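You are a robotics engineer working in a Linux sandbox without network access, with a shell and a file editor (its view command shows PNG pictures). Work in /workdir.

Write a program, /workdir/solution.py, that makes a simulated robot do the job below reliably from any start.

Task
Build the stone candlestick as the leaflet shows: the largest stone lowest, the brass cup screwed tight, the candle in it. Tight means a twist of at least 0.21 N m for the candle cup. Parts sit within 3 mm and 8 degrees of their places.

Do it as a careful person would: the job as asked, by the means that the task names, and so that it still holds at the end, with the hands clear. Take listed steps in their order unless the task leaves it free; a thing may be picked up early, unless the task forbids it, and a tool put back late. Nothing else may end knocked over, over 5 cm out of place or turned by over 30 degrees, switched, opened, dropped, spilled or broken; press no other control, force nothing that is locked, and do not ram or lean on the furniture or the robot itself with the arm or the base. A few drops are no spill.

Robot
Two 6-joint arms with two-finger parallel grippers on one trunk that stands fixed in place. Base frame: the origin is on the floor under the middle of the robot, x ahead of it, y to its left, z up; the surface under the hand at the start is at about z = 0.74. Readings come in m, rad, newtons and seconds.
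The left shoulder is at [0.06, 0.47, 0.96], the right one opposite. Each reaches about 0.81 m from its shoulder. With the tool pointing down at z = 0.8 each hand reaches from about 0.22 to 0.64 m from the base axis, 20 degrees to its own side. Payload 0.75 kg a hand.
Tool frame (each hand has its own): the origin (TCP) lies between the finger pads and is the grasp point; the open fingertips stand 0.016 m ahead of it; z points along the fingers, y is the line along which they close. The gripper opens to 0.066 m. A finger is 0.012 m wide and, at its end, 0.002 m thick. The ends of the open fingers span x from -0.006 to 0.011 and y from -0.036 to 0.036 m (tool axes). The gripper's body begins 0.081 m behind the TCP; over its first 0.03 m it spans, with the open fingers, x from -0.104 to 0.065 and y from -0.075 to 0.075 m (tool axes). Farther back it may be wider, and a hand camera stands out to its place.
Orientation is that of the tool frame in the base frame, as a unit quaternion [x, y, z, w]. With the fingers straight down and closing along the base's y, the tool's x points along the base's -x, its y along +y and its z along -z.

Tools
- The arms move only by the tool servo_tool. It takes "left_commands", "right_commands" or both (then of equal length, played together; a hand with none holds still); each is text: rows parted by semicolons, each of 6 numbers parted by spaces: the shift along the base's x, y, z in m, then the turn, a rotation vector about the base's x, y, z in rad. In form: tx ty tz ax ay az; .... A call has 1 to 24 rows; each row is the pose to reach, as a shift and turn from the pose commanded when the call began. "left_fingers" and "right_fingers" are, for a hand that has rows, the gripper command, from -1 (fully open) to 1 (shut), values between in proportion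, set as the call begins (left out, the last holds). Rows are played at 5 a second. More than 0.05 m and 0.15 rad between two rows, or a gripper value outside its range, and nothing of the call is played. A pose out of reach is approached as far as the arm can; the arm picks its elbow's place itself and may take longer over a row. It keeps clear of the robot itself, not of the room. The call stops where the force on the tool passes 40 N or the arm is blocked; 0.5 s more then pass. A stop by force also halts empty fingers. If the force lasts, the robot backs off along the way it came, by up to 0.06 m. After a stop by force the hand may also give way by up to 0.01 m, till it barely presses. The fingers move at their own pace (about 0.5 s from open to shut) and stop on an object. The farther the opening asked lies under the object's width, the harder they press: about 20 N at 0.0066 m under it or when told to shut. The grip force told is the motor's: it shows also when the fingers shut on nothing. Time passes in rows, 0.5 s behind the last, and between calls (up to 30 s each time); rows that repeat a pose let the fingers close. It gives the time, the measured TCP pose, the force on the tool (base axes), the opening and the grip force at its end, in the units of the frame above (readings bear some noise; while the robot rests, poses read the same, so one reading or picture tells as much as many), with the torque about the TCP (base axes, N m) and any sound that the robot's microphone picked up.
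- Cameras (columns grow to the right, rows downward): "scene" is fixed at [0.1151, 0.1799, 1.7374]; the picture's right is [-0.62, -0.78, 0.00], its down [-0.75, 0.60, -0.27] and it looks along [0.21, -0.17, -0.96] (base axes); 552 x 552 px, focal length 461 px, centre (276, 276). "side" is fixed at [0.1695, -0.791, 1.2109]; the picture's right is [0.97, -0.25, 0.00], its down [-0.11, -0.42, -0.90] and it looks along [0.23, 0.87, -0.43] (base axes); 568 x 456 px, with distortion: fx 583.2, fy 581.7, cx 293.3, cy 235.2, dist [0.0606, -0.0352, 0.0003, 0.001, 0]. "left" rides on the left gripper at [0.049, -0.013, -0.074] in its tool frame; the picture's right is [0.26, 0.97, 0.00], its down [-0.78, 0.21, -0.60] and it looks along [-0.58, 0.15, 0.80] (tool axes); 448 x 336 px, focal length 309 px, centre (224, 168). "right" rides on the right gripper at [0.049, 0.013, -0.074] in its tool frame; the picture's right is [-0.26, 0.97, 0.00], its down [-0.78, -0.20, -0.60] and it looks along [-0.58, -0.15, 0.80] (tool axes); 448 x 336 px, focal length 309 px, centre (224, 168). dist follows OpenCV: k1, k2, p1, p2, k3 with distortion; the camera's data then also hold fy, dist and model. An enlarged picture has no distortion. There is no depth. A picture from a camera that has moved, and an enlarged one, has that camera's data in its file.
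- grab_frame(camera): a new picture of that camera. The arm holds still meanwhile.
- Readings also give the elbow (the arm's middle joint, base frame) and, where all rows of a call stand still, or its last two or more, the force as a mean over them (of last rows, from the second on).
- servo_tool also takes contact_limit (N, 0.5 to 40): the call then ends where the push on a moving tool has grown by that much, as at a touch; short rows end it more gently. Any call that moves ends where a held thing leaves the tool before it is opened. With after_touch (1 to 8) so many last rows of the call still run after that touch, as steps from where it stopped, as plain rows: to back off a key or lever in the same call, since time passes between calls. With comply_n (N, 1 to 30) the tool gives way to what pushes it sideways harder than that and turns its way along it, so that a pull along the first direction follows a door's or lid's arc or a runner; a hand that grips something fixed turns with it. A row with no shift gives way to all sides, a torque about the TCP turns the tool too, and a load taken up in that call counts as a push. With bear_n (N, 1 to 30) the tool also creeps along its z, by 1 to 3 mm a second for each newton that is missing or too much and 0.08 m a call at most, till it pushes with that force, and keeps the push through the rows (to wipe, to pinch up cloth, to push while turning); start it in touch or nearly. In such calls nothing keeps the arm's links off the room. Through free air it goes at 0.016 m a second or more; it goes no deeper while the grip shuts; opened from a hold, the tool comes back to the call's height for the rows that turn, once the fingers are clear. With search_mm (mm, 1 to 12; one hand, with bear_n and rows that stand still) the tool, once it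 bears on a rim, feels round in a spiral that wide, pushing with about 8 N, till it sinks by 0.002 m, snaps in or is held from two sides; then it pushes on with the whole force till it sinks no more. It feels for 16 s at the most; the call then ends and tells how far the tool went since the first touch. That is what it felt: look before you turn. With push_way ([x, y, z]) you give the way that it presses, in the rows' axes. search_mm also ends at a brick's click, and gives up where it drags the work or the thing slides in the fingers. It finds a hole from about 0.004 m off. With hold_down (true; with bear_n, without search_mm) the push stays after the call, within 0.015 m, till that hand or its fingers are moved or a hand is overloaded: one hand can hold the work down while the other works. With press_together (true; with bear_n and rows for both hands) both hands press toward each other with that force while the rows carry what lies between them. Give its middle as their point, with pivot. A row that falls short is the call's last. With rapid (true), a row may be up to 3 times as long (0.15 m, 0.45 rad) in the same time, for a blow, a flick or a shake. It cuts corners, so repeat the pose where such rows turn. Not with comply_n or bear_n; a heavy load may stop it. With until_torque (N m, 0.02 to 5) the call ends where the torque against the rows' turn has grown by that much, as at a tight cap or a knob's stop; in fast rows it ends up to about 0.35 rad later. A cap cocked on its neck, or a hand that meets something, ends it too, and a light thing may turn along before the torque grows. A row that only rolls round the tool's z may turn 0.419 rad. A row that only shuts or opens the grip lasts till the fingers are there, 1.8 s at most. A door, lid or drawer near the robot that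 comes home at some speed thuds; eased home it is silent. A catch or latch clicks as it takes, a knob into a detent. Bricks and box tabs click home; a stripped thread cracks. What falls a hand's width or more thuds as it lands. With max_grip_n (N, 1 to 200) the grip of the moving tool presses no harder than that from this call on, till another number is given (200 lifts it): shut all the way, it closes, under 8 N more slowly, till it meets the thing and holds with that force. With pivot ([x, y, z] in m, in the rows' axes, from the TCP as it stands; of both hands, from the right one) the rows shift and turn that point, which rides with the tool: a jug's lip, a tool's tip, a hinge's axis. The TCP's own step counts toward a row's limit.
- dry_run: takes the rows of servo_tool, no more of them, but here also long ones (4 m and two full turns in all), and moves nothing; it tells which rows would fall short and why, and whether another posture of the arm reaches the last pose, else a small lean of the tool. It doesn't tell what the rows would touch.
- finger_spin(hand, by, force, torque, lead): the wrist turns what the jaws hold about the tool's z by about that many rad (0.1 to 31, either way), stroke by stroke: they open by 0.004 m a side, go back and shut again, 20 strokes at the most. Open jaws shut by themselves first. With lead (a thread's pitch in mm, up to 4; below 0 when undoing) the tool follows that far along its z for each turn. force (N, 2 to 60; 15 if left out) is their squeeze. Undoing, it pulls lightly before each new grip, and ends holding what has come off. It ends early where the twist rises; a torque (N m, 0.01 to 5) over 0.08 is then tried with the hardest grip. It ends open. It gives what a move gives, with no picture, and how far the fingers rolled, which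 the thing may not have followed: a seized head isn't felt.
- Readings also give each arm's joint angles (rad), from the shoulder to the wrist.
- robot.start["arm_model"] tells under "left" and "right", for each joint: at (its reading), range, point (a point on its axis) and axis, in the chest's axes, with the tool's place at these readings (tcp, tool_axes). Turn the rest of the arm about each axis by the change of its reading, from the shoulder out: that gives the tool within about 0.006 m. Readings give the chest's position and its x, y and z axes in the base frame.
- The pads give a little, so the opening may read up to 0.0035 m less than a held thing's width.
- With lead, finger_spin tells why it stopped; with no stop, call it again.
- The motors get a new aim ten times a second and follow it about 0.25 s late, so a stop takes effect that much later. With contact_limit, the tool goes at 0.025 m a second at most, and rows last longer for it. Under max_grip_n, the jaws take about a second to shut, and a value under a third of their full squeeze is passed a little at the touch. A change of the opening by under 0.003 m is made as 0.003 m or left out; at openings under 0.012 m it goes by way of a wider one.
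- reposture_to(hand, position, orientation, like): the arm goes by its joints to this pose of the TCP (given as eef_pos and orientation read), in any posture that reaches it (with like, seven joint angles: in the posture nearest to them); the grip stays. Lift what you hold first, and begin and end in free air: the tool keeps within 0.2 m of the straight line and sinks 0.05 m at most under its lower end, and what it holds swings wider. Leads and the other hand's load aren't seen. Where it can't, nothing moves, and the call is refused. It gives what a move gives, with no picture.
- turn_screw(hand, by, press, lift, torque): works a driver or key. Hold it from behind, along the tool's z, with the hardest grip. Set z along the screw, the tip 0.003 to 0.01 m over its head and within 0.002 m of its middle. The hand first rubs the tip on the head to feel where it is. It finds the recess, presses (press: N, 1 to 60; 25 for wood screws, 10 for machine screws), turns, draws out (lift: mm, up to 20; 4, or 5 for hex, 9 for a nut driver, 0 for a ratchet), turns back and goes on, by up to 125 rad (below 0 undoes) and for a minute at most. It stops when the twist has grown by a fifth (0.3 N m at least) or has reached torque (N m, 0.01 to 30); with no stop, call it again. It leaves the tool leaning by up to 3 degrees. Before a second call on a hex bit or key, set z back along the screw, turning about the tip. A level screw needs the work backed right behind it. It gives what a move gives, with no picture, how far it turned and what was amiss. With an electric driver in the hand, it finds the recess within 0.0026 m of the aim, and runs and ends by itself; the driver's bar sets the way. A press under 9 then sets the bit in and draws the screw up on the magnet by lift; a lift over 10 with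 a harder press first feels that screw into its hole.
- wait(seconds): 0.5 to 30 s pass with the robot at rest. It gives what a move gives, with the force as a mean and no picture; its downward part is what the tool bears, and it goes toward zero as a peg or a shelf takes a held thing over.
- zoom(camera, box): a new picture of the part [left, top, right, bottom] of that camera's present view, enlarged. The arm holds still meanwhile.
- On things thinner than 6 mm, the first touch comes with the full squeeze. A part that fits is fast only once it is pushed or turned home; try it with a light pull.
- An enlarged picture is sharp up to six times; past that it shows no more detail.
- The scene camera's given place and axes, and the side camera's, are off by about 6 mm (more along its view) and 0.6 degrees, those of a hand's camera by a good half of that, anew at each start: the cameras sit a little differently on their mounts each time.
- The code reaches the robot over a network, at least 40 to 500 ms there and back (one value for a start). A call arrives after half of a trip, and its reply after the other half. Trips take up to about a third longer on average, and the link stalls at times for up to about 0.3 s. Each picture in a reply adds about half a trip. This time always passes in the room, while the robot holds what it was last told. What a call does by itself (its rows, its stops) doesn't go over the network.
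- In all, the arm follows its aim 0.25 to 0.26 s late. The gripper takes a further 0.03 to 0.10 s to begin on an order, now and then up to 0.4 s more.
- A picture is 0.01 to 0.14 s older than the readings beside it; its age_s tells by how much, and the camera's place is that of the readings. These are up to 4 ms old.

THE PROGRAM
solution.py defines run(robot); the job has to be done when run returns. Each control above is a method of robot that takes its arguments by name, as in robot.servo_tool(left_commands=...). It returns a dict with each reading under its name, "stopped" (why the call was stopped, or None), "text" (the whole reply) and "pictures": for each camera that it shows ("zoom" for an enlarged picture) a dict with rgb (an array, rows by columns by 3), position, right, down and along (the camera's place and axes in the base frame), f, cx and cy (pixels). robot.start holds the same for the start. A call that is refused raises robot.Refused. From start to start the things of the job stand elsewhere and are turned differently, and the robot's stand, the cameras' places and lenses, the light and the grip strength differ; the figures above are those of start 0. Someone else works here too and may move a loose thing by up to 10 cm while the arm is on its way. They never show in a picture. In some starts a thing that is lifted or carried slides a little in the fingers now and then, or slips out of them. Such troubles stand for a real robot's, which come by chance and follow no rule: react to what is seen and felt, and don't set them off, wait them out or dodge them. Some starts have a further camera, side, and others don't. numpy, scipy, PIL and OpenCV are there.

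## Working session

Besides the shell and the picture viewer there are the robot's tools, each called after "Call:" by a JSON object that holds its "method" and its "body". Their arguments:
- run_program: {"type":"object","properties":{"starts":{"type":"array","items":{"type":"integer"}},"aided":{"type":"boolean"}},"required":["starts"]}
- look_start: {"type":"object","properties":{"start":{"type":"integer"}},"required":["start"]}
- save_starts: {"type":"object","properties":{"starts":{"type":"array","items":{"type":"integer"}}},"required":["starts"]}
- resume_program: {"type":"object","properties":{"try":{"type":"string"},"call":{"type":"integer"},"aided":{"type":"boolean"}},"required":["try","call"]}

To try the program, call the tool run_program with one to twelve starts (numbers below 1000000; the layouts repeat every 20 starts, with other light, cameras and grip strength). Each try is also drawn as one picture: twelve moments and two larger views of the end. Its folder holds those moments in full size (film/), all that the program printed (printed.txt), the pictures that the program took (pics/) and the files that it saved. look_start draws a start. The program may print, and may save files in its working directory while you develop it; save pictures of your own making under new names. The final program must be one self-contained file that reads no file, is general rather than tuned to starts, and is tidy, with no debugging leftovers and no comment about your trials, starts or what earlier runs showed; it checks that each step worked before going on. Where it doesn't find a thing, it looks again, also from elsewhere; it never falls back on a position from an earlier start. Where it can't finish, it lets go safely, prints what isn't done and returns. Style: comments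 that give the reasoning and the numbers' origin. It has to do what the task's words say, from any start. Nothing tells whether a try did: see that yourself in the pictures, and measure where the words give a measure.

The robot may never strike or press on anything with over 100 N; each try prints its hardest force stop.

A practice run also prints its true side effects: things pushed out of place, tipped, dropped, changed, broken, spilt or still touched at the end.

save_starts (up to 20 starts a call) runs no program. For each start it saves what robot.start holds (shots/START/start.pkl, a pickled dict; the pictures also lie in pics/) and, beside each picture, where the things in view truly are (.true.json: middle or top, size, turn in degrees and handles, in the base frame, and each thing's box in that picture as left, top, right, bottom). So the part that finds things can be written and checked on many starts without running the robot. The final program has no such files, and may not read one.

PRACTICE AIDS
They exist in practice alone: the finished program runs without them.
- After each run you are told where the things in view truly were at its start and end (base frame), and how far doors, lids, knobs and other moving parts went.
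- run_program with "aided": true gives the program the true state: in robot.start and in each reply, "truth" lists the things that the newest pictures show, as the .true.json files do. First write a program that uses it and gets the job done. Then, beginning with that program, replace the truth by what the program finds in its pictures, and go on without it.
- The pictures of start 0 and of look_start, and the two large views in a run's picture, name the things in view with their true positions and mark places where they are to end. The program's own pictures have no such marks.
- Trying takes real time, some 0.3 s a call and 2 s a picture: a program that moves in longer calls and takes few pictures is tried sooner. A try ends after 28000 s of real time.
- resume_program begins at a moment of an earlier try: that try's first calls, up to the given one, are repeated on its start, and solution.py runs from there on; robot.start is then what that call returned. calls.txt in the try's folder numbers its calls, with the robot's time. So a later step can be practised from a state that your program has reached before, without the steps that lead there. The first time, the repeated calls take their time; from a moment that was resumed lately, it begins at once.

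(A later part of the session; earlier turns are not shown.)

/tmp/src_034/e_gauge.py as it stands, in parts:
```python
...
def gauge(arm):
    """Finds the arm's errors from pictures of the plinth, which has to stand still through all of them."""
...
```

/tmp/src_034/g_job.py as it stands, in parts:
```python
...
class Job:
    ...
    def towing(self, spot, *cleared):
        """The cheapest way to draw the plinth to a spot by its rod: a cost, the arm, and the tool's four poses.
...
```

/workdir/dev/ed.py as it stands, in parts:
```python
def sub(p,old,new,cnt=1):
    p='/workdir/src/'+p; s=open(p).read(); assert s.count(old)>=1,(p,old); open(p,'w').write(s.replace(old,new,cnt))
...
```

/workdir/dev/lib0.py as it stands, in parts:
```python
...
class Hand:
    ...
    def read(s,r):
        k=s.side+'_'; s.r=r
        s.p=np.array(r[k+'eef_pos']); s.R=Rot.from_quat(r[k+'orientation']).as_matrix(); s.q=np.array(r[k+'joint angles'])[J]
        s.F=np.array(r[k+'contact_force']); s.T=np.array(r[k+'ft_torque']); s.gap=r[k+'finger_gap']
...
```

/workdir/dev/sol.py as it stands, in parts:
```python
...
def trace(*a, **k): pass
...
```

```bash
cd /workdir && sed -n 1500,1922p solution.py
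```

```text
                    seatings[arm, slant] = min(self.seating(arm, part, grip)[0], 10)
                twist = abs(wrap(heading(tool @ frame(axes=DOWN)) - arm.bearing(tool[:3, 3])))
                best = least(filter(None, [best, (cost + 0.1 * twist + seatings.get((arm, slant), 0), arm, grip)]))
        return best

    def pick(self, part, onward=True):
        """Takes a part from where it lies and returns the arm that holds it."""
        hold = self.best_hold(part, onward)
        arm = hold[1] if hold else min(self.arms, key=lambda each: norm(each.shoulder - part.pose[:3, 3]))
        for _ in range(5):
            if arm not in self.gauged:
                self.gauge(arm)
            self.stand_by(arm.other, part.pose[:3, 3])
            examine(arm, part)
            if lean(part.pose) > 2.2:
                raise Trouble(f"the {part.name} lies upside down")
            hold = self.best_hold(part, onward)
            if hold is None:
                self.rake(arm, part)
            elif hold[1] is not arm:
                arm = hold[1]
            else:
                grasp(arm, part, hold[2])
                # Pegs and the candle's ring hold a part for the first 20 mm, so those go slowly and straight up.
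                arm.rise(0.03, 0.004)
                in_hand(arm)
                return arm
        raise Trouble(f"no hand can take the {part.name} where it lies")

    def rakings(self, arm, part, shift):
        """The ways to shift a part with the fingertips behind it: a cost, their gap, and the first and last pose.
        Side by side they lead it best; shut, they can push it sideways where there is no room for that."""
        obstacles, skin, way = self.scene.obstacles(part), carry(part.pose, part.skin), unit(shift)
        edge = part.pose[:3, 3] + way * ((skin - part.pose[:3, 3]) @ way).min()
        hands = [(np.arctan2(*facing * way[1::-1]), 1.1 * part.half[1], 0) for facing in (1, -1)]
        hands += [(arm.bearing(edge) + off, 0.004, 2) for off in (0, -0.5, 0.5)]
        for (yaw, gap, cost), pitch, behind in itertools.product(hands, (0, 0.3, 0.6, -0.3), (0.011, 0.02, 0.03)):
            axes = turn(z=yaw) @ turn(y=-pitch) @ DOWN
            tips = np.linspace(edge - behind * way, edge + shift, 8)
            tips[:, 2] = self.scene.floor(tips).max() + 0.005
            start, end = (frame(place - axes @ Fingers.tip.mean(0), axes) for place in tips[[0, -1]])
            if tips[0, 2] < part.pose[2, 3] + 0.005:
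                cost += effort(arm, [start, shifted(start, UP * 0.03)], gap, np.vstack([obstacles, skin]))
                yield cost + effort(arm, [end], gap, obstacles) + 20 * behind, gap, start, end

    def rake(self, arm, part):
        """Draws a part that no hand can take 45 mm over free ground, to where it is easier to take."""
        scene, lying, skin, choices = self.scene, part.pose, carry(part.pose, part.skin), []
        taken = grown(scene.taken(part) | ~scene.ground, 0.003) & ~grown(scene.footprint(part), 0.006)
        for shift in 0.045 * ring(16):
            if (cells_within(np.vstack([skin, skin + shift])) & taken).any():
                continue
            cost, *stroke = least(self.rakings(arm, part, shift)) or [np.inf]
            if np.isfinite(cost):
                # It had best end on level ground, in easy reach, and not have to climb a board's edge.
                floors = scene.floor(GRID[cells_within(skin + shift)])
                part.pose = part.resting(lying[:3, 3] + shift, floors.max())
                before, after = (norm(pose[:2, 3] - arm.shoulder[:2]) for pose in (lying, part.pose))
                cost += (300 * floors.std() + 100 * max(floors.max() - skin[:, 2].min(), 0) + scene.random.random() / 3
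                         + 10 * abs(after - 0.45) + min((self.best_hold(part, onward=False) or [6])[0], 6))
                if after < max(before, 0.62):
                    choices.append((cost, *stroke, part.pose))
                part.pose = lying
        if not choices:
            raise Trouble(f"no hand can take the {part.name} where it lies")
        cost, gap, start, end, goal = least(choices)
        arm.travel(shifted(start, UP * 0.04), 0.004, gap)
        arm.land(shifted(start, UP * 0.025), PAD, 0.002, 4)
        arm.settle(start[2, 3])
        arm.steer(end, 0.006, 2, stride=0.004)
        arm.steer(shifted(arm.pose, UP * 0.04 + 0.1 * (start - end)[:3, 3]), 0.01)
        part.pose, part.handled = goal, True

    def gauge(self, arm):
        self.gauged.pop(arm, None)
        arm.other.park()
        misses = gauge(arm)
        self.gauged[arm] = self.plinth.pose

    def resting_place(self, arm, keep_clear):
        """A pose for the held part on free, level ground, from where it can be taken to the rod."""
        part, scene = arm.held, self.scene
        taken = scene.taken(part) | keep_clear
        level = ~grown(scene.boards, 0.7 * part.half[0] + 0.006) | ~grown(~scene.boards, 0.7 * part.half[0] + 0.006)
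        free = level & ~grown(taken, part.half[0] + 0.015) & ~grown(~scene.ground, part.half[0] + 0.03)
        # The best place is near, neither cramped nor at full stretch, and leaves the hand room on every side.
        costs = (norm(GRID - arm.pose[:2, 3]) + 3 * np.abs(norm(GRID - arm.shoulder[:2]) - 0.48)
                 + 3 * disc_mean(taken | ~scene.ground, 0.1) + np.where(free & (GRID[..., 0] > 0.28), 0, np.inf))
        obstacles, gap, choices = scene.obstacles(part), opening(part, arm.grip), []
        while np.isfinite(costs.min()) and (len(choices) < 4 or least(choices)[0] > 10 and len(choices) < 60):
            spot = GRID[np.unravel_index(costs.argmin(), costs.shape)]
            cost, costs[norm(GRID - spot) < 0.05] = costs.min(), np.inf
            straight = arm.bearing(np.r_[spot, 0]) - heading(inverse(arm.grip) @ frame(axes=DOWN))
            for off in (0, -0.8, 0.8, -1.57, 1.57, np.pi):
                part.pose = frame([*spot, scene.floor(spot) + part.half[2]], turn(z=straight + off))
                tool = part.pose @ inverse(arm.grip)
                lift = above_ground(arm, tool, gap)
                here = effort(arm, [shifted(tool, UP * (lift + height)) for height in (0.001, 0.03)], gap, obstacles)
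                if np.isfinite(here):
                    choices.append((cost + here + 0.2 * abs(off) + 100 * lift + (self.best_hold(part) or [20])[0],
                                    part.pose))
                    if not isinstance(part.shape, Stone):
                        break
        part.pose = None
        if not choices:
            raise Trouble(f"there is no room to put the {part.name} down")
        return least(choices)[1]

    def put_down(self, arm, keep_clear=False):
        part, rest, short = arm.held, self.resting_place(arm, keep_clear), 0.0
        self.stand_by(arm.other, rest[:3, 3])
        arm.travel(shifted(rest @ inverse(arm.grip), UP * 0.035), 0.008)
        try:
            in_hand(arm)
        except Trouble:
            if not arm.held:
                raise
            short = 0.008       # it is not known how far the part hangs out of the fingers
        tool = rest @ inverse(arm.grip)
        tool = shifted(tool, UP * (above_ground(arm, tool, opening(part, arm.grip)) + short))
        arm.land(shifted(tool, UP * 0.008), PAD, 0.003, 3)
        # 1.5 mm too far: the soft joints make that a touch of 1 N.
        arm.sink(arm.pose[2, 3] - tool[2, 3] + 0.0015, 0.002)
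        release(arm)
        part.pose[2, 3] = rest[2, 3]

    def fetch(self, part):
        """Gets a part into a hand in such a way that it can be put on, by way of another place if need be."""
        for _ in range(3):
            arm = self.pick(part)
            if np.isfinite(self.seating(arm, part, arm.grip)[0]):
                return arm
            self.put_down(arm)
        raise Trouble(f"no hand can bring the {part.name} to the rod")

    # ---- the plinth

    def towing(self, spot, *cleared):
        """The cheapest way to draw the plinth to a spot by its rod: a cost, the arm, and the tool's four poses.
        The rod is held low so that the plinth does not tip, with the hand slanted so that the palm misses it."""
        plinth, obstacles, choices = self.plinth, self.scene.obstacles(self.plinth, *cleared), []
        place = plinth.pose[:3, 3] + UP * max(0.065, plinth.shape.built + 0.022)
        shift = np.r_[spot - place[:2], 0]
        for arm, pitch, off in itertools.product(self.arms, (0.6, 0.7, 0.8), (0, -0.4, 0.4, -0.8, 0.8)):
            tool = frame(place, turn(z=arm.bearing(place) + off) @ turn(y=-pitch) @ DOWN)
            back = -0.06 * unit(tool[:3, 2] * [1, 1, 0]) + UP * 0.02
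            poses = [shifted(tool, by) for by in (back, 0, shift, shift + back)]
            cost = effort(arm, [*poses[1:3], shifted(tool, shift / 2)], 0.03, obstacles) + pitch + abs(off)
            if min(arm.room(pose, WIDE_OPEN, obstacles) for pose in poses[::3]) > 0.005:
                choices.append((cost, arm, poses))
        return least(choices) or [np.inf]

    def good_spot(self):
        """Where the plinth should be drawn to, the strip that it sweeps on its way there, and the stones in that;
        None if it had best stay.

        The cup is spun with the tool upright, which an arm can do to 0.56 m from its shoulder; the other parts
        go on with the hand slanted, to 0.66 m.  The right arm is preferred for the cup, which lies on its side.
        Nearer to the trunk than 0.35 m, the rod is hard to watch and close to the table's edge.
        """
        def stretch(spinner, other):
            return (np.maximum(spinner - 0.535, 0) / 0.02) ** 2 + (np.maximum(other - 0.6, 0) / 0.05) ** 2

        plinth, scene, here = self.plinth, self.scene, self.plinth.pose[:2, 3]
        left, right = (norm(GRID - arm.shoulder[:2]) for arm in self.arms)
        costs = np.minimum(stretch(right, left), stretch(left, right) + 1)
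        costs += (np.maximum(0.35 - GRID[..., 0], 0) / 0.02) ** 2
        loose = [part for part in self.parts if not part.built and part.pose is not None]
        prints, walls = [scene.footprint(part) for part in loose], grown(scene.boards | ~scene.ground, 0.006)
        corners = carry(plinth.pose, plinth.shape.corners * 1.06)
        walls &= ~grown(cells_within(corners), 0.008)
        # A move has to be worth its trouble, the more so with stones on the rod.
        worth, choices = costs[cell_of(here)] - (4 if self.parts[0].built else 1), []
        for spot in GRID[::5, ::5][((costs < min(worth, 8)) & (norm(GRID - here) > 0.02))[::5, ::5]]:
            shift = np.r_[spot - here, 0]
            moved = corners + shift
            strip = cells_within(np.vstack([corners + 0.02 * unit(shift), moved]))      # it leaves what lies behind
            if not (strip & walls).any():
                strip = grown(strip, 0.008) | grown(cells_within(moved), 0.025)
                blocking = [part for part, cells in zip(loose, prints) if (cells & strip).any()]
                cost = costs[cell_of(spot)] + 3 * norm(spot - here) + 0.7 * len(blocking)
                if cost < worth and all(isinstance(part.shape, Stone) for part in blocking):
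                    choices.append((cost, spot, strip, blocking))
        return next((choice[1:] for choice in sorted(choices, key=lambda choice: choice[0])
                     if np.isfinite(self.towing(choice[1], *choice[3])[0])), None)

    def slide(self, spot):
        """Draws the plinth along the table to a spot."""
        plinth, (cost, arm, (before, start, end, after)) = self.plinth, self.towing(spot)
        if arm not in self.gauged:
            self.gauge(arm)
            return
        arm.other.park()
        arm.travel(before, gap=WIDE_OPEN)
        view = arm.look()
        fit = Fit(plinth.shape, plinth.pose, [view], plinth.doubt(0.003, 0.003), 0.005)
        if fit.match < 0.4:
            raise Trouble("the plinth is not where it was")
        arm.steer(start, 0.002, stride=0.008)
        arm.fingers(0.0)
        held = 0.003 < arm.gap < 0.012
        if held:
            arm.steer(end, 0.005, 2, stride=0.005)
        arm.fingers(WIDE_OPEN)
        arm.steer(shifted(arm.pose, (after - end)[:3, 3]), 0.008)
        self.scene.move_plinth(shifted(plinth.pose, (end - start)[:3, 3] * held))
        self.look_round()

    def prepare(self):
        """Has the plinth within reach of both arms, and both gauged on it where it now stands."""
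        # With more than two stones on, the rod can only be held so high up that the plinth would tip.
        for _ in range(0 if self.parts[2].built else 10):
            move = self.good_spot()
            if move is None:
                break
            spot, strip, blocking = move
            if blocking:
                self.put_down(self.pick(blocking[0], onward=False), strip)
            else:
                self.slide(spot)
        for arm in self.arms:
            if arm not in self.gauged or (norm(self.gauged[arm][:3, 3] - self.plinth.pose[:3, 3]) > 0.03
                                          and not self.parts[0].built):
                self.gauge(arm)

    def look_round(self):
        """Parks the arms and finds everything anew."""
        for arm in self.arms:
            arm.park()
        look = self.scene.tiles()
        if not self.scene.find_plinth(look):
            self.hunt(self.plinth)
        self.scene.survey(look, self.left.held or self.right.held)

    # ---- building

    def start_on(self, arm, aside):
        """One try at getting the held part onto the rod's tip, or the candle into the cup's mouth."""
        part, entry, foot = arm.held, self.entry(arm.held), -UP * arm.held.half[2]
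        cost, yaw = self.seating(arm, part, arm.grip)
        if not np.isfinite(cost):
            raise Trouble(f"the {part.name} has turned too far in the fingers")

        def tool(height):
            return self.on_axis(part, entry + height, yaw) @ inverse(arm.grip)

        def off():
            return carry(in_hand(arm), foot) + error - [*self.plinth.pose[:2, 3], entry]

        if norm(step_between(arm.pose, tool(0))[[0, 1, 5]] * [1, 1, 0.1]) > 0.02:
            arm.travel(tool(0.035), 0.008)
            in_hand(arm)
        arm.land(tool(0.016), carry(arm.grip, foot), 0.003, 2)
        error = self.sight(arm)
        # The chamfers of the rod and the hole forgive 1.3 mm; the look after landing shows if the part has slid.
        for _ in range(3):
            arm.land(shifted(tool(0.005), aside - error), carry(arm.grip, foot), 0.0006, 8)
            here = off()
            if norm((here - aside)[:2]) < 0.0009:
                break
        # Going 7 mm too far is a push of 5 N if the hole is missed; more would wrench the part round.
        arm.sink(here[2] + 0.007, 0.001)
        here = off()
        if here[2] < -0.002 and norm(here[:2]) < 0.006:
            return True
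        arm.rise(0.02, 0.006)
        return False

    def lower(self, arm):
        """Leads a part down to its place, or as near as the hand has room."""
        part, obstacles = arm.held, self.scene.obstacles(arm.held)

        def way():
            depths = np.arange((arm.pose @ arm.grip)[2, 3] - part.half[2] - self.seat(part), 0, -0.002)
            return next((depth for depth in depths if arm.room(
                shifted(arm.pose, -UP * depth), opening(part, arm.grip), obstacles) > 0.001), 0.0)

        arm.sink(way() + 0.002, 0.004)
        # If it binds on the way, the arm is left pressing.  It is wiggled for as long as that helps.
        left = np.inf
        for _ in range(4):
            in_hand(arm)
            before, left = left, way()
            if left < 0.003 or left > before - 0.002:
                return
            arm.wiggle(0.002)

    def stroke(self, arm):
        """Turns the held cup on by one roll of the wrist, and tells what twist that has reached."""
        # The axis has to be the commanded one, so that no other joint is asked to move.
        roll = np.r_[0, 0, 0, arm.relax()[:3, 2]]
        for _ in range(2):
            reply = arm.servo(np.outer(np.linspace(0, WOUND - 0.1, 18)[1:], roll), until_torque=SNUG)
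            if reply["stopped"]:
                break
        else:
            return 0.0
        # That stop overshoots and then draws back, which loosens the cup again.  So the rest goes in short steps,
        # for as long as the twist rises.  A reading is unsure by 0.03, so the two highest are averaged.
        twists = [0.0]
        while max(twists) < FIRM and len(twists) - np.argmax(twists) < 12 and arm.chain.angles(arm.reading)[5] < 2.9:
            reply = arm.servo(np.outer((0.012, 0.025), roll))
            twists.append(-arm.reading[:3, 2] @ reply[arm.side + "_ft_torque"])
        return np.mean(sorted(twists)[-2:])

    def screw(self):
        """Turns the cup down until it is tight.  It is taken afresh for each stroke, within 1 mm of the wrist's
        axis: turned off centre, it would rock the plinth and make it walk."""
        cup, twists = self.cup, []
        for _ in range(12):
            tools = [(arm, frame(cup.pose[:3, 3] + UP * (cup.hold + PAD[2]),
                                 turn(z=arm.bearing(cup.pose[:3, 3]) + WOUND) @ DOWN)) for arm in self.arms]
            arm, tool = min(tools, key=lambda each: each[0].strain(each[1]))
            if arm.strain(tool) >= 1:
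                raise Trouble("no hand reaches the cup to turn it")
            arm.other.stand(self.posts(arm.other)[0])
            grasp(arm, cup, inverse(tool) @ cup.pose, 0.001)
            try:
                twists.append(self.stroke(arm))
            finally:
                release(arm)
            cup.pose = frame(cup.pose[:3, 3])
            # A weak grip slips early; then a twist with less to spare will do if it is met three times.
            self.tight = max(twists) > TIGHT or sum(twist > ENOUGH for twist in twists) >= 3
            if self.tight:
                break
        return arm

    def put_on(self, part):
        """Takes a part to its place, lets go, and looks whether it is there."""
        if not self.started(part):
            self.prepare()
            arm = self.fetch(part)
            arm.other.stand(self.posts(arm.other)[0])
            if not any(self.start_on(arm, aside) for aside in np.vstack([np.zeros((2, 3)), 0.001 * ring(4)])):
                raise Trouble(f"the {part.name} does not go on")
        elif part is self.cup:
            arm = self.screw()
        else:
            hold = self.best_hold(part)
            if hold is None:
                raise Trouble(f"no hand can take the {part.name} where it has stuck")
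            _, arm, grip = hold
            arm.other.stand(self.posts(arm.other)[0])
            grasp(arm, part, grip)
        try:
            if part is not self.cup:
                self.lower(arm)
        finally:
            release(arm, self.entry(part))
        if not self.on_rod(part, arm.other):
            raise Trouble(f"the {part.name} is not on the rod")

    def hunt(self, part):
        """Looks for a thing with the hands' cameras, over the whole table, beginning in its middle."""
        for y, x in itertools.product((-0.14, 0.14, -0.42, 0.42), (0.33, 0.53)):
            arm = self.left if y > 0 else self.right
            arm.other.park()
            for pose in viewpoints(arm, np.array([x, y, TABLE]), 1, (0.36, 0.44), 0.5, TABLE + 0.25, heading):
                arm.stand(pose)
                look = Look([arm.look()])
                if part is self.plinth and self.scene.find_plinth(look, loose=True):
                    return
                fit = part is not self.plinth and part.find(look, WORK_AREA)
                if fit:
                    part.place(fit.pose)
                    return
        raise Trouble(f"the {part.name} is not to be found")

    def recover(self, part):
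        """After a trouble: the hands free and out of the way, and everything found anew."""
        for arm in self.arms:
            if not arm.held and arm.gap < 0.015:        # they may have shut on the rod
                arm.fingers(0.03)
        self.look_round()
        for arm in self.arms:
            if arm.held:
                self.put_down(arm)
                return
        if part.handled and self.right in self.gauged:
            self.right.stand(self.posts(self.right)[0])
            self.on_rod(part, self.right)

    def build(self):
        """Puts the parts on in turn.  Whatever goes wrong, the hands are cleared and the part is begun anew."""
        unsure = True
        for part in self.parts:
            for _ in range(ATTEMPTS):
                try:
                    if unsure:
                        self.recover(part)
                    unsure = False
                    if part.pose is None:
                        self.hunt(part)
                    if not part.built:
                        self.put_on(part)
                except MISHAPS as mishap:
                    print(f"At the {part.name}: {mishap}.")
                    unsure = True
                if part.built:
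                    break
            else:
                return

    def withdraw(self):
        """Leaves nothing in the hands, and takes them away."""
        for arm in self.arms:
            with contextlib.suppress(*MISHAPS):
                if arm.held:
                    self.put_down(arm)
            with contextlib.suppress(*MISHAPS):
                arm.park()
                if arm.held:        # no good place was found, so it is set down beside the work
                    arm.sink(carry(arm.pose @ arm.grip, arm.held.skin)[:, 2].min() - TABLE - 0.005, 0.005)
                    release(arm)


def run(robot):
    job = Job(robot)
    job.build()
    job.withdraw()
    undone = [part.name for part in job.parts if not part.built]
    print(f"Not done: {', '.join(undone)}." if undone else "The candlestick is built.")
```

```bash
cd /workdir && ls; ls runs | head -20; ls runs/001_start0 runs/001_start0/pics 2>/dev/null | head -40; cat shots/0/pics/*scene*.true.json 2>/dev/null | head -60; ls shots/0 shots/0/pics
```

```text
dev
look.py
pics
runs
shots
solution.py
src
start0
002_start10
003_start10
004_start10
005_start13
005_start14
005_start15
005_start6
006_start10
006_start11
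007_start0
007_start1
007_start2
007_start3
007_start4
007_start5
007_start6
007_start7
007_start8
007_start9
008_start10
{"time_s": 0.0, "things": [{"name": "slate plinth", "centre": [0.498, -0.064, 0.816], "size": [0.13, 0.13, 0.152], "yaw": -120.0, "tilt": 0, "foot_top_z": [0.74, 0.892], "box": [238, 174, 294, 236]}, {"name": "drilled stone", "centre": [0.33, -0.087, 0.752], "size": [0.086, 0.055, 0.024], "yaw": -84.0, "tilt": 0, "foot_top_z": [0.74, 0.764], "box": [302, 238, 334, 270]}, {"name": "drilled stone", "centre": [0.465, 0.346, 0.759], "size": [0.075, 0.052, 0.022], "yaw": -20.0, "tilt": 0, "foot_top_z": [0.748, 0.77], "box": [109, 307, 135, 342]}, {"name": "drilled stone", "centre": [0.533, 0.113, 0.756], "size": [0.066, 0.046, 0.021], "yaw": 60.0, "tilt": 22, "foot_top_z": [0.733, 0.779], "box": [178, 228, 207, 248]}, {"name": "drilled stone", "centre": [0.334, 0.308, 0.757], "size": [0.056, 0.042, 0.019], "yaw": 22.0, "tilt": 0, "foot_top_z": [0.748, 0.767], "box": [158, 352, 183, 374]}, {"name": "drilled stone", "centre": [0.465, 0.223, 0.757], "size": [0.046, 0.037, 0.018], "yaw": 12.0, "tilt": 0, "foot_top_z": [0.748, 0.766], "box": [159, 281, 179, 300]}, {"name": "wooden collar", "centre": [0.352, -0.284, 0.761], "size": [0.028, 0.028, 0.01], "yaw": 94.0, "tilt": 0, "foot_top_z": [0.756, 0.766], "box": [373, 189, 386, 202]}, {"name": "drip dish", "centre": [0.437, -0.284, 0.76], "size": [0.054, 0.054, 0.009], "yaw": 94.0, "tilt": 0, "foot_top_z": [0.756, 0.765], "box": [343, 158, 366, 180]}, {"name": "candle", "centre": [0.447, -0.368, 0.798], "size": [0.021, 0.021, 0.1], "yaw": 94.0, "tilt": 0, "foot_top_z": [0.748, 0.848], "box": [376, 127, 390, 150]}, {"name": "candle cup", "centre": [0.374, -0.338, 0.765], "size": [0.029, 0.029, 0.034], "yaw": 157.0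, "tilt": 0, "foot_top_z": [0.748, 0.782], "box": [384, 165, 399, 181]}, {"name": "fittings board", "centre": [0.4, -0.326, 0.752], "size": [0.17, 0.17, 0.024], "yaw": -86.0, "tilt": 0, "foot_top_z": [0.74, 0.764], "box": [335, 138, 429, 221]}, {"name": "stone board", "centre": [0.415, 0.226, 0.744], "size": [0.26, 0.23, 0.008], "yaw": -92.0, "tilt": 0, "foot_top_z": [0.74, 0.748], "box": [105, 240, 259, 389]}, {"name": "leaflet", "centre": [0.721, -0.006, 0.873], "size": [0.42, 0.193, 0.265], "yaw": -86.0, "tilt": 0, "foot_top_z": [0.74, 1.005], "box": [53, 2, 281, 235]}]}shots/0:
pics
start.pkl

shots/0/pics:
000_left.json
000_left.png
000_left.true.json
000_right.json
000_right.png
000_right.true.json
000_scene.json
000_scene.png
000_scene.true.json
000_side.json
000_side.png
000_side.true.json
```

```bash
cd /workdir && grep -n "misses = gauge\|return misses\|# dev" src/*.py | head -60
```

```text
src/d0_scene.py:63:        for view in look.views: keep('tile', view)  # dev
src/d_arm.py:268:        offs = []  # dev
src/d_arm.py:277:            offs.append(mm(off))  # dev
src/d_arm.py:279:                trace('   land', *offs)  # dev
src/d_arm.py:281:        trace('   land FAILED', *offs)  # dev
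src/e_gauge.py:54:        keep('gauge', view, fit=plinth.pose)  # dev
src/e_gauge.py:67:            return misses
src/f_hand.py:89:        trace('  examine', part.name, np.round(fit.matches, 2), st(part.pose, fit.pose), 'at', mm(fit.pose[:3, 3]), 'lean', np.degrees(lean(fit.pose)).round())  # dev
src/f_hand.py:90:        for view in views: keep('exam', view, part=part.name, fit=fit.pose)  # dev
src/f_hand.py:109:        trace('  near', round(fit.match, 2), st(part.pose, fit.pose), 'pad', mm(carry(inverse(arm.pose) @ fit.pose @ inverse(grip), PAD) - PAD))  # dev
src/f_hand.py:110:        keep('near', view, part=part.name, fit=fit.pose)  # dev
src/f_hand.py:135:    trace('  waist in tool', mm(middle))  # dev
src/f_hand.py:153:    trace('  in hand', round(best.match, 2), st(arm.grip, inverse(view.tool) @ best.pose), 'gap', mm(arm.gap))  # dev
src/f_hand.py:154:    keep('held', view, part=part.name, fit=best.pose)  # dev
src/g_job.py:94:        trace('  watch', round(fit.match, 2), st(plinth.pose, fit.pose))  # dev
src/g_job.py:96:            keep('plinth', view, fit=fit.pose)  # dev
src/g_job.py:116:        trace('  tip', round(fit.match, 2), mm((fit.pose - pose)[:3, 3] @ across))  # dev
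src/g_job.py:128:            keep('side', views[-1], part=part.name, fit=arm.pose @ arm.grip)  # dev
src/g_job.py:133:        trace('  sight', np.round(fit.matches, 2), 'error', mm(error), st(arm.grip, fit.pose), 'foot', mm(carry(arm.pose @ fit.pose, foot) - self.plinth.pose[:3, 3] - UP * (self.entry(part) - TABLE)), 'lean', np.degrees(lean(arm.pose @ fit.pose)).round(1))  # dev
src/g_job.py:154:        trace('  on rod', part.name, round(best.match, 2), round(best.merit, 2), st(self.on_axis(part, seat, yaws[0]), best.pose))  # dev
src/g_job.py:155:        keep('placed', view, part=part.name, fit=best.pose)  # dev
src/g_job.py:207:                trace(' take', part.name, arm.side, 'cost', round(hold[0], 2), 'slant', np.degrees(lean(inverse(hold[2]) @ frame(axes=DOWN))).round())  # dev
src/g_job.py:252:        trace(' rake', part.name, round(cost, 1), mm((goal - lying)[:3, 3]), 'gap', mm(gap))  # dev
src/g_job.py:263:        misses = gauge(arm)
src/g_job.py:264:        trace('gauge', arm.side, misses, np.degrees(arm.errors.values[:6]))  # dev
src/g_job.py:294:        trace(' put down', part.name, mm(least(choices)[1][:3, 3]), 'cost', round(least(choices)[0], 1), len(choices))  # dev
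src/g_job.py:378:        trace('slide', arm.side, round(cost, 2), mm(plinth.pose[:2, 3]), mm(spot))  # dev
src/g_job.py:386:        trace(' rod', round(fit.match, 2), st(plinth.pose, fit.pose))  # dev
src/g_job.py:387:        keep('rod', view, fit=fit.pose)  # dev
src/g_job.py:392:        trace(' gap', mm(arm.gap))  # dev
src/g_job.py:409:            trace('spot', mm(spot), [part.name for part in blocking])  # dev
src/g_job.py:427:        trace('survey', mm(self.plinth.pose[:2, 3]) if self.plinth.pose is not None else '', 'missing', [part.name for part in [self.plinth] + self.parts if part.pose is None])  # dev
src/g_job.py:455:        trace('  over', mm(here))  # dev
src/g_job.py:459:        trace('  started', mm(here), 'hand', mm(arm.pose[2, 3]))  # dev
src/g_job.py:462:        trace('  missed')  # dev
src/g_job.py:463:        keep('side', self.watch(arm.other), part=part.name, fit=arm.pose @ arm.grip)  # dev
src/g_job.py:482:            trace('  lower', mm(left), 'of', mm((arm.pose @ arm.grip)[2, 3] - part.half[2] - self.seat(part)))  # dev
src/g_job.py:493:            trace('   roll', np.round(arm.chain.angles(arm.reading)[5], 2), 'at', mm(arm.pose[:3, 3] - self.plinth.pose[:3, 3]), 'lean', np.degrees(lean(arm.pose @ frame(axes=DOWN))).round(1), 'T', round(-arm.reading[:3, 2] @ reply[arm.side + '_ft_torque'], 2), 'gap', mm(arm.gap))  # dev
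src/g_job.py:504:        trace('  twists', np.round(twists, 2))  # dev
src/g_job.py:563:                keep('hunt', look.views[0])  # dev
src/g_job.py:589:        unsure = self.plinth.pose is None  # dev
src/g_job.py:591:            if part.built: continue  # dev
src/g_job.py:592:            trace('==', part.name)  # dev
src/g_job.py:598:                    checkpoint(self)  # dev
src/g_job.py:605:                    trace('TROUBLE', mishap, '' if isinstance(mishap, Trouble) else traceback.format_exc())  # dev
```

View /workdir/start0/pics/000_scene.png

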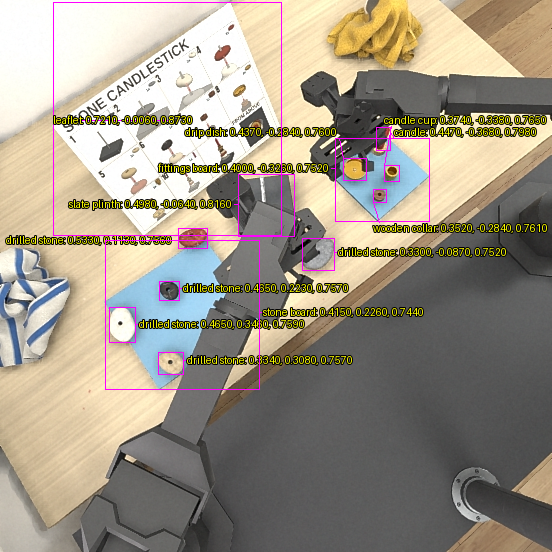

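View /workdir/start0/pics/000_side.png

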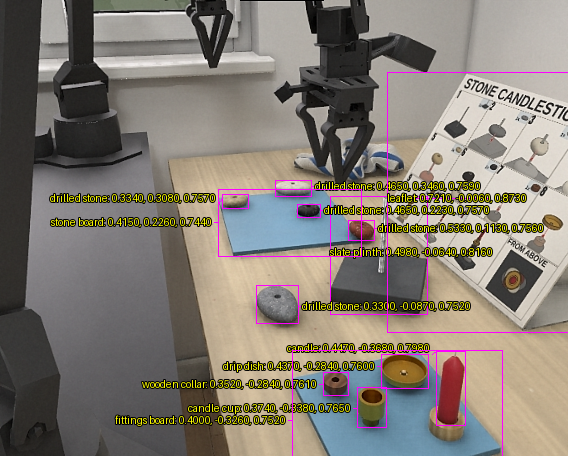

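```bash
cd /workdir && ls pics runs/002_start10 runs/002_start10/pics runs/003_start10/pics | head -80; cat start0/pics/000_scene.json
```

```text
pics:

runs/002_start10:
calls.txt
film
film.png
pics
printed.txt
solution.py

runs/002_start10/pics:
000_left.json
000_left.png
000_right.json
000_right.png
000_scene.json
000_scene.png
000_side.json
000_side.png
002_zoom.json
002_zoom.png
003_zoom.json
003_zoom.png
004_zoom.json
004_zoom.png
005_zoom.json
005_zoom.png
006_zoom.json
006_zoom.png
007_zoom.json
007_zoom.png
008_zoom.json
008_zoom.png
009_zoom.json
009_zoom.png
010_left.json
010_left.png
011_zoom.json
011_zoom.png

runs/003_start10/pics:
000_left.json
000_left.png
000_right.json
000_right.png
000_scene.json
000_scene.png
000_side.json
000_side.png
006_right.json
006_right.png
007_zoom.json
007_zoom.png
008_zoom.json
008_zoom.png
009_zoom.json
009_zoom.png
010_zoom.json
010_zoom.png
011_zoom.json
011_zoom.png
020_right.json
020_right.png
021_zoom.json
021_zoom.png
024_right.json
024_right.png
028_right.json
028_right.png
031_right.json
031_right.png
035_right.json
035_right.png
{"position": [0.1151, 0.1799, 1.7374], "right": [-0.6208, -0.784, 0.0], "down": [-0.7549, 0.5978, -0.27], "along": [0.2116, -0.1676, -0.9629], "f": 461.0, "cx": 276.0, "cy": 276.0, "age_s": 0.039}
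```

```bash
cd /workdir && python3 - <<'E'
import cv2, glob, numpy as np
fs=sorted(glob.glob('runs/002_start10/pics/*zoom.png'))
ims=[cv2.resize(cv2.imread(f),(520,520)) for f in fs[:9]]
while len(ims)%3: ims.append(ims[0]*0)
cv2.imwrite('/tmp/a.png',np.vstack([np.hstack(ims[i:i+3]) for i in range(0,len(ims),3)]))
print(fs)
E
```

```text
['runs/002_start10/pics/002_zoom.png', 'runs/002_start10/pics/003_zoom.png', 'runs/002_start10/pics/004_zoom.png', 'runs/002_start10/pics/005_zoom.png', 'runs/002_start10/pics/006_zoom.png', 'runs/002_start10/pics/007_zoom.png', 'runs/002_start10/pics/008_zoom.png', 'runs/002_start10/pics/009_zoom.png', 'runs/002_start10/pics/011_zoom.png']
```

View /tmp/a.png

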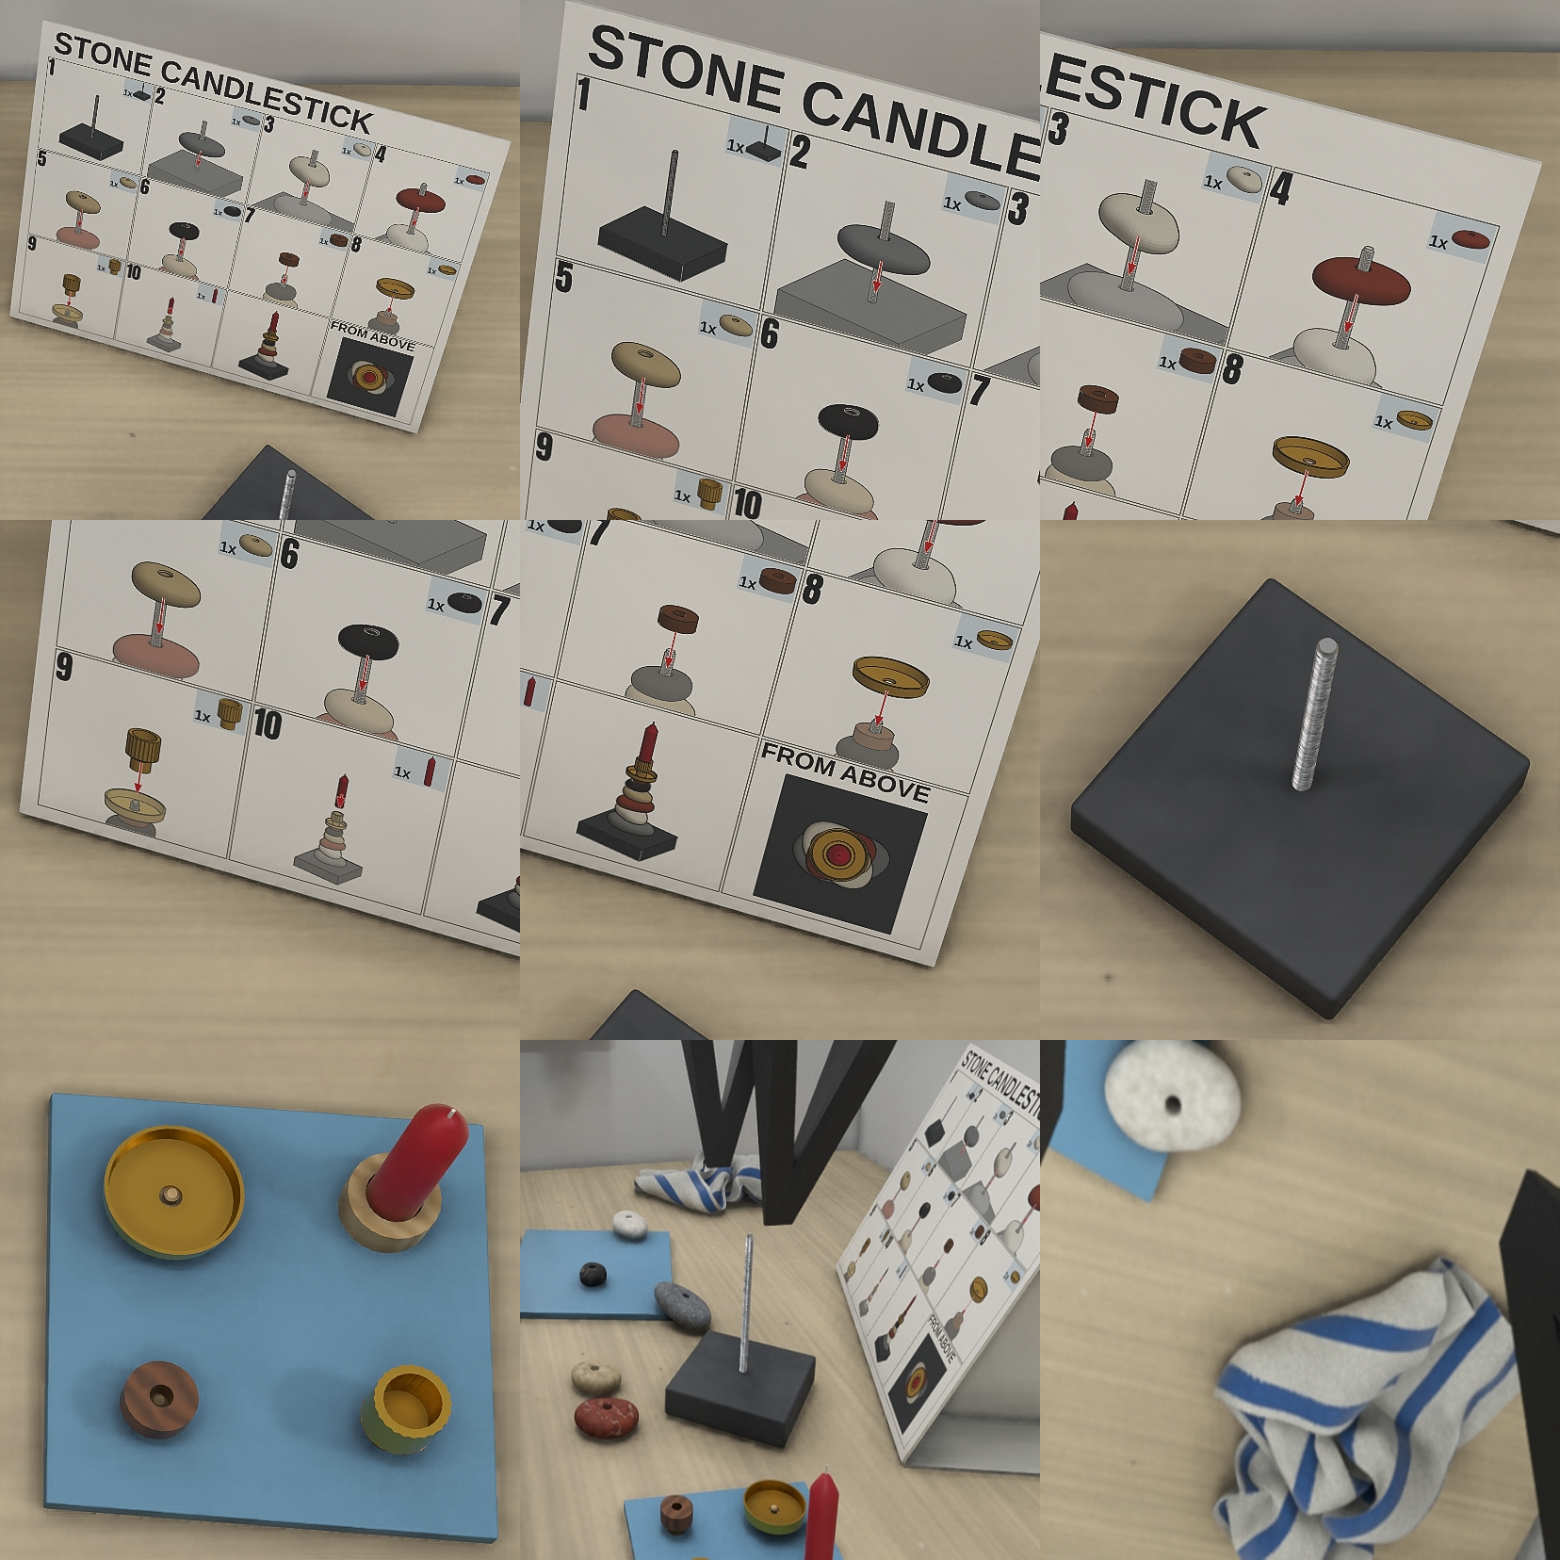

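```bash
cd /workdir && python3 - <<'E'
import sys; sys.path.insert(0,'dev')
from ed import *
sub('e_gauge.py',"            return misses\n","            trace('gauge', arm.side, misses, np.degrees(arm.errors.values[:6]))  # dev\n            return\n")
sub('g_job.py',"        misses = gauge(arm)\n        trace('gauge', arm.side, misses, np.degrees(arm.errors.values[:6]))  # dev\n","        gauge(arm)\n")
sub('g_job.py',"plinth, (cost, arm, (before, start, end, after)) = self.plinth, self.towing(spot)","plinth, (_, arm, (before, start, end, after)) = self.plinth, self.towing(spot)")
sub('g_job.py',"trace('slide', arm.side, round(cost, 2), ","trace('slide', arm.side, round(_, 2), ")
E
python3 dev/build.py final && python3 - <<'E'
import ast,re
src=open('/workdir/solution.py').read()
t=ast.parse(src)
# unused local names and unused top-level/class names
names=re.findall(r'[A-Za-z_]\w*',src)
from collections import Counter
c=Counter(names)
for n in ast.walk(t):
    if isinstance(n,(ast.FunctionDef,ast.ClassDef)) and c[n.name]<2: print('unused def',n.name)
    if isinstance(n,ast.FunctionDef):
        st={x.id for x in ast.walk(n) if isinstance(x,ast.Name) and isinstance(x.ctx,ast.Store)}|{a.arg for a in n.args.args}
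        ld={x.id for x in ast.walk(n) if isinstance(x,ast.Name) and isinstance(x.ctx,ast.Load)}
        u=st-ld-{'_','self'}
        if u: print(n.name,u)
for n in t.body:
    if isinstance(n,ast.Assign):
        for x in ast.walk(n.targets[0]):
            if isinstance(x,ast.Name) and c[x.id]<2: print('unused const',x.id)
E
grep -n -i "trace\|keep(\|dev\b\|open(\|truth\|run [0-9]\|start [0-9]" solution.py | head
```

```text
1922 lines
unused def run
793:    """What lies between an arm's readings and the truth: an offset in each joint, the camera's seat on the hand
```

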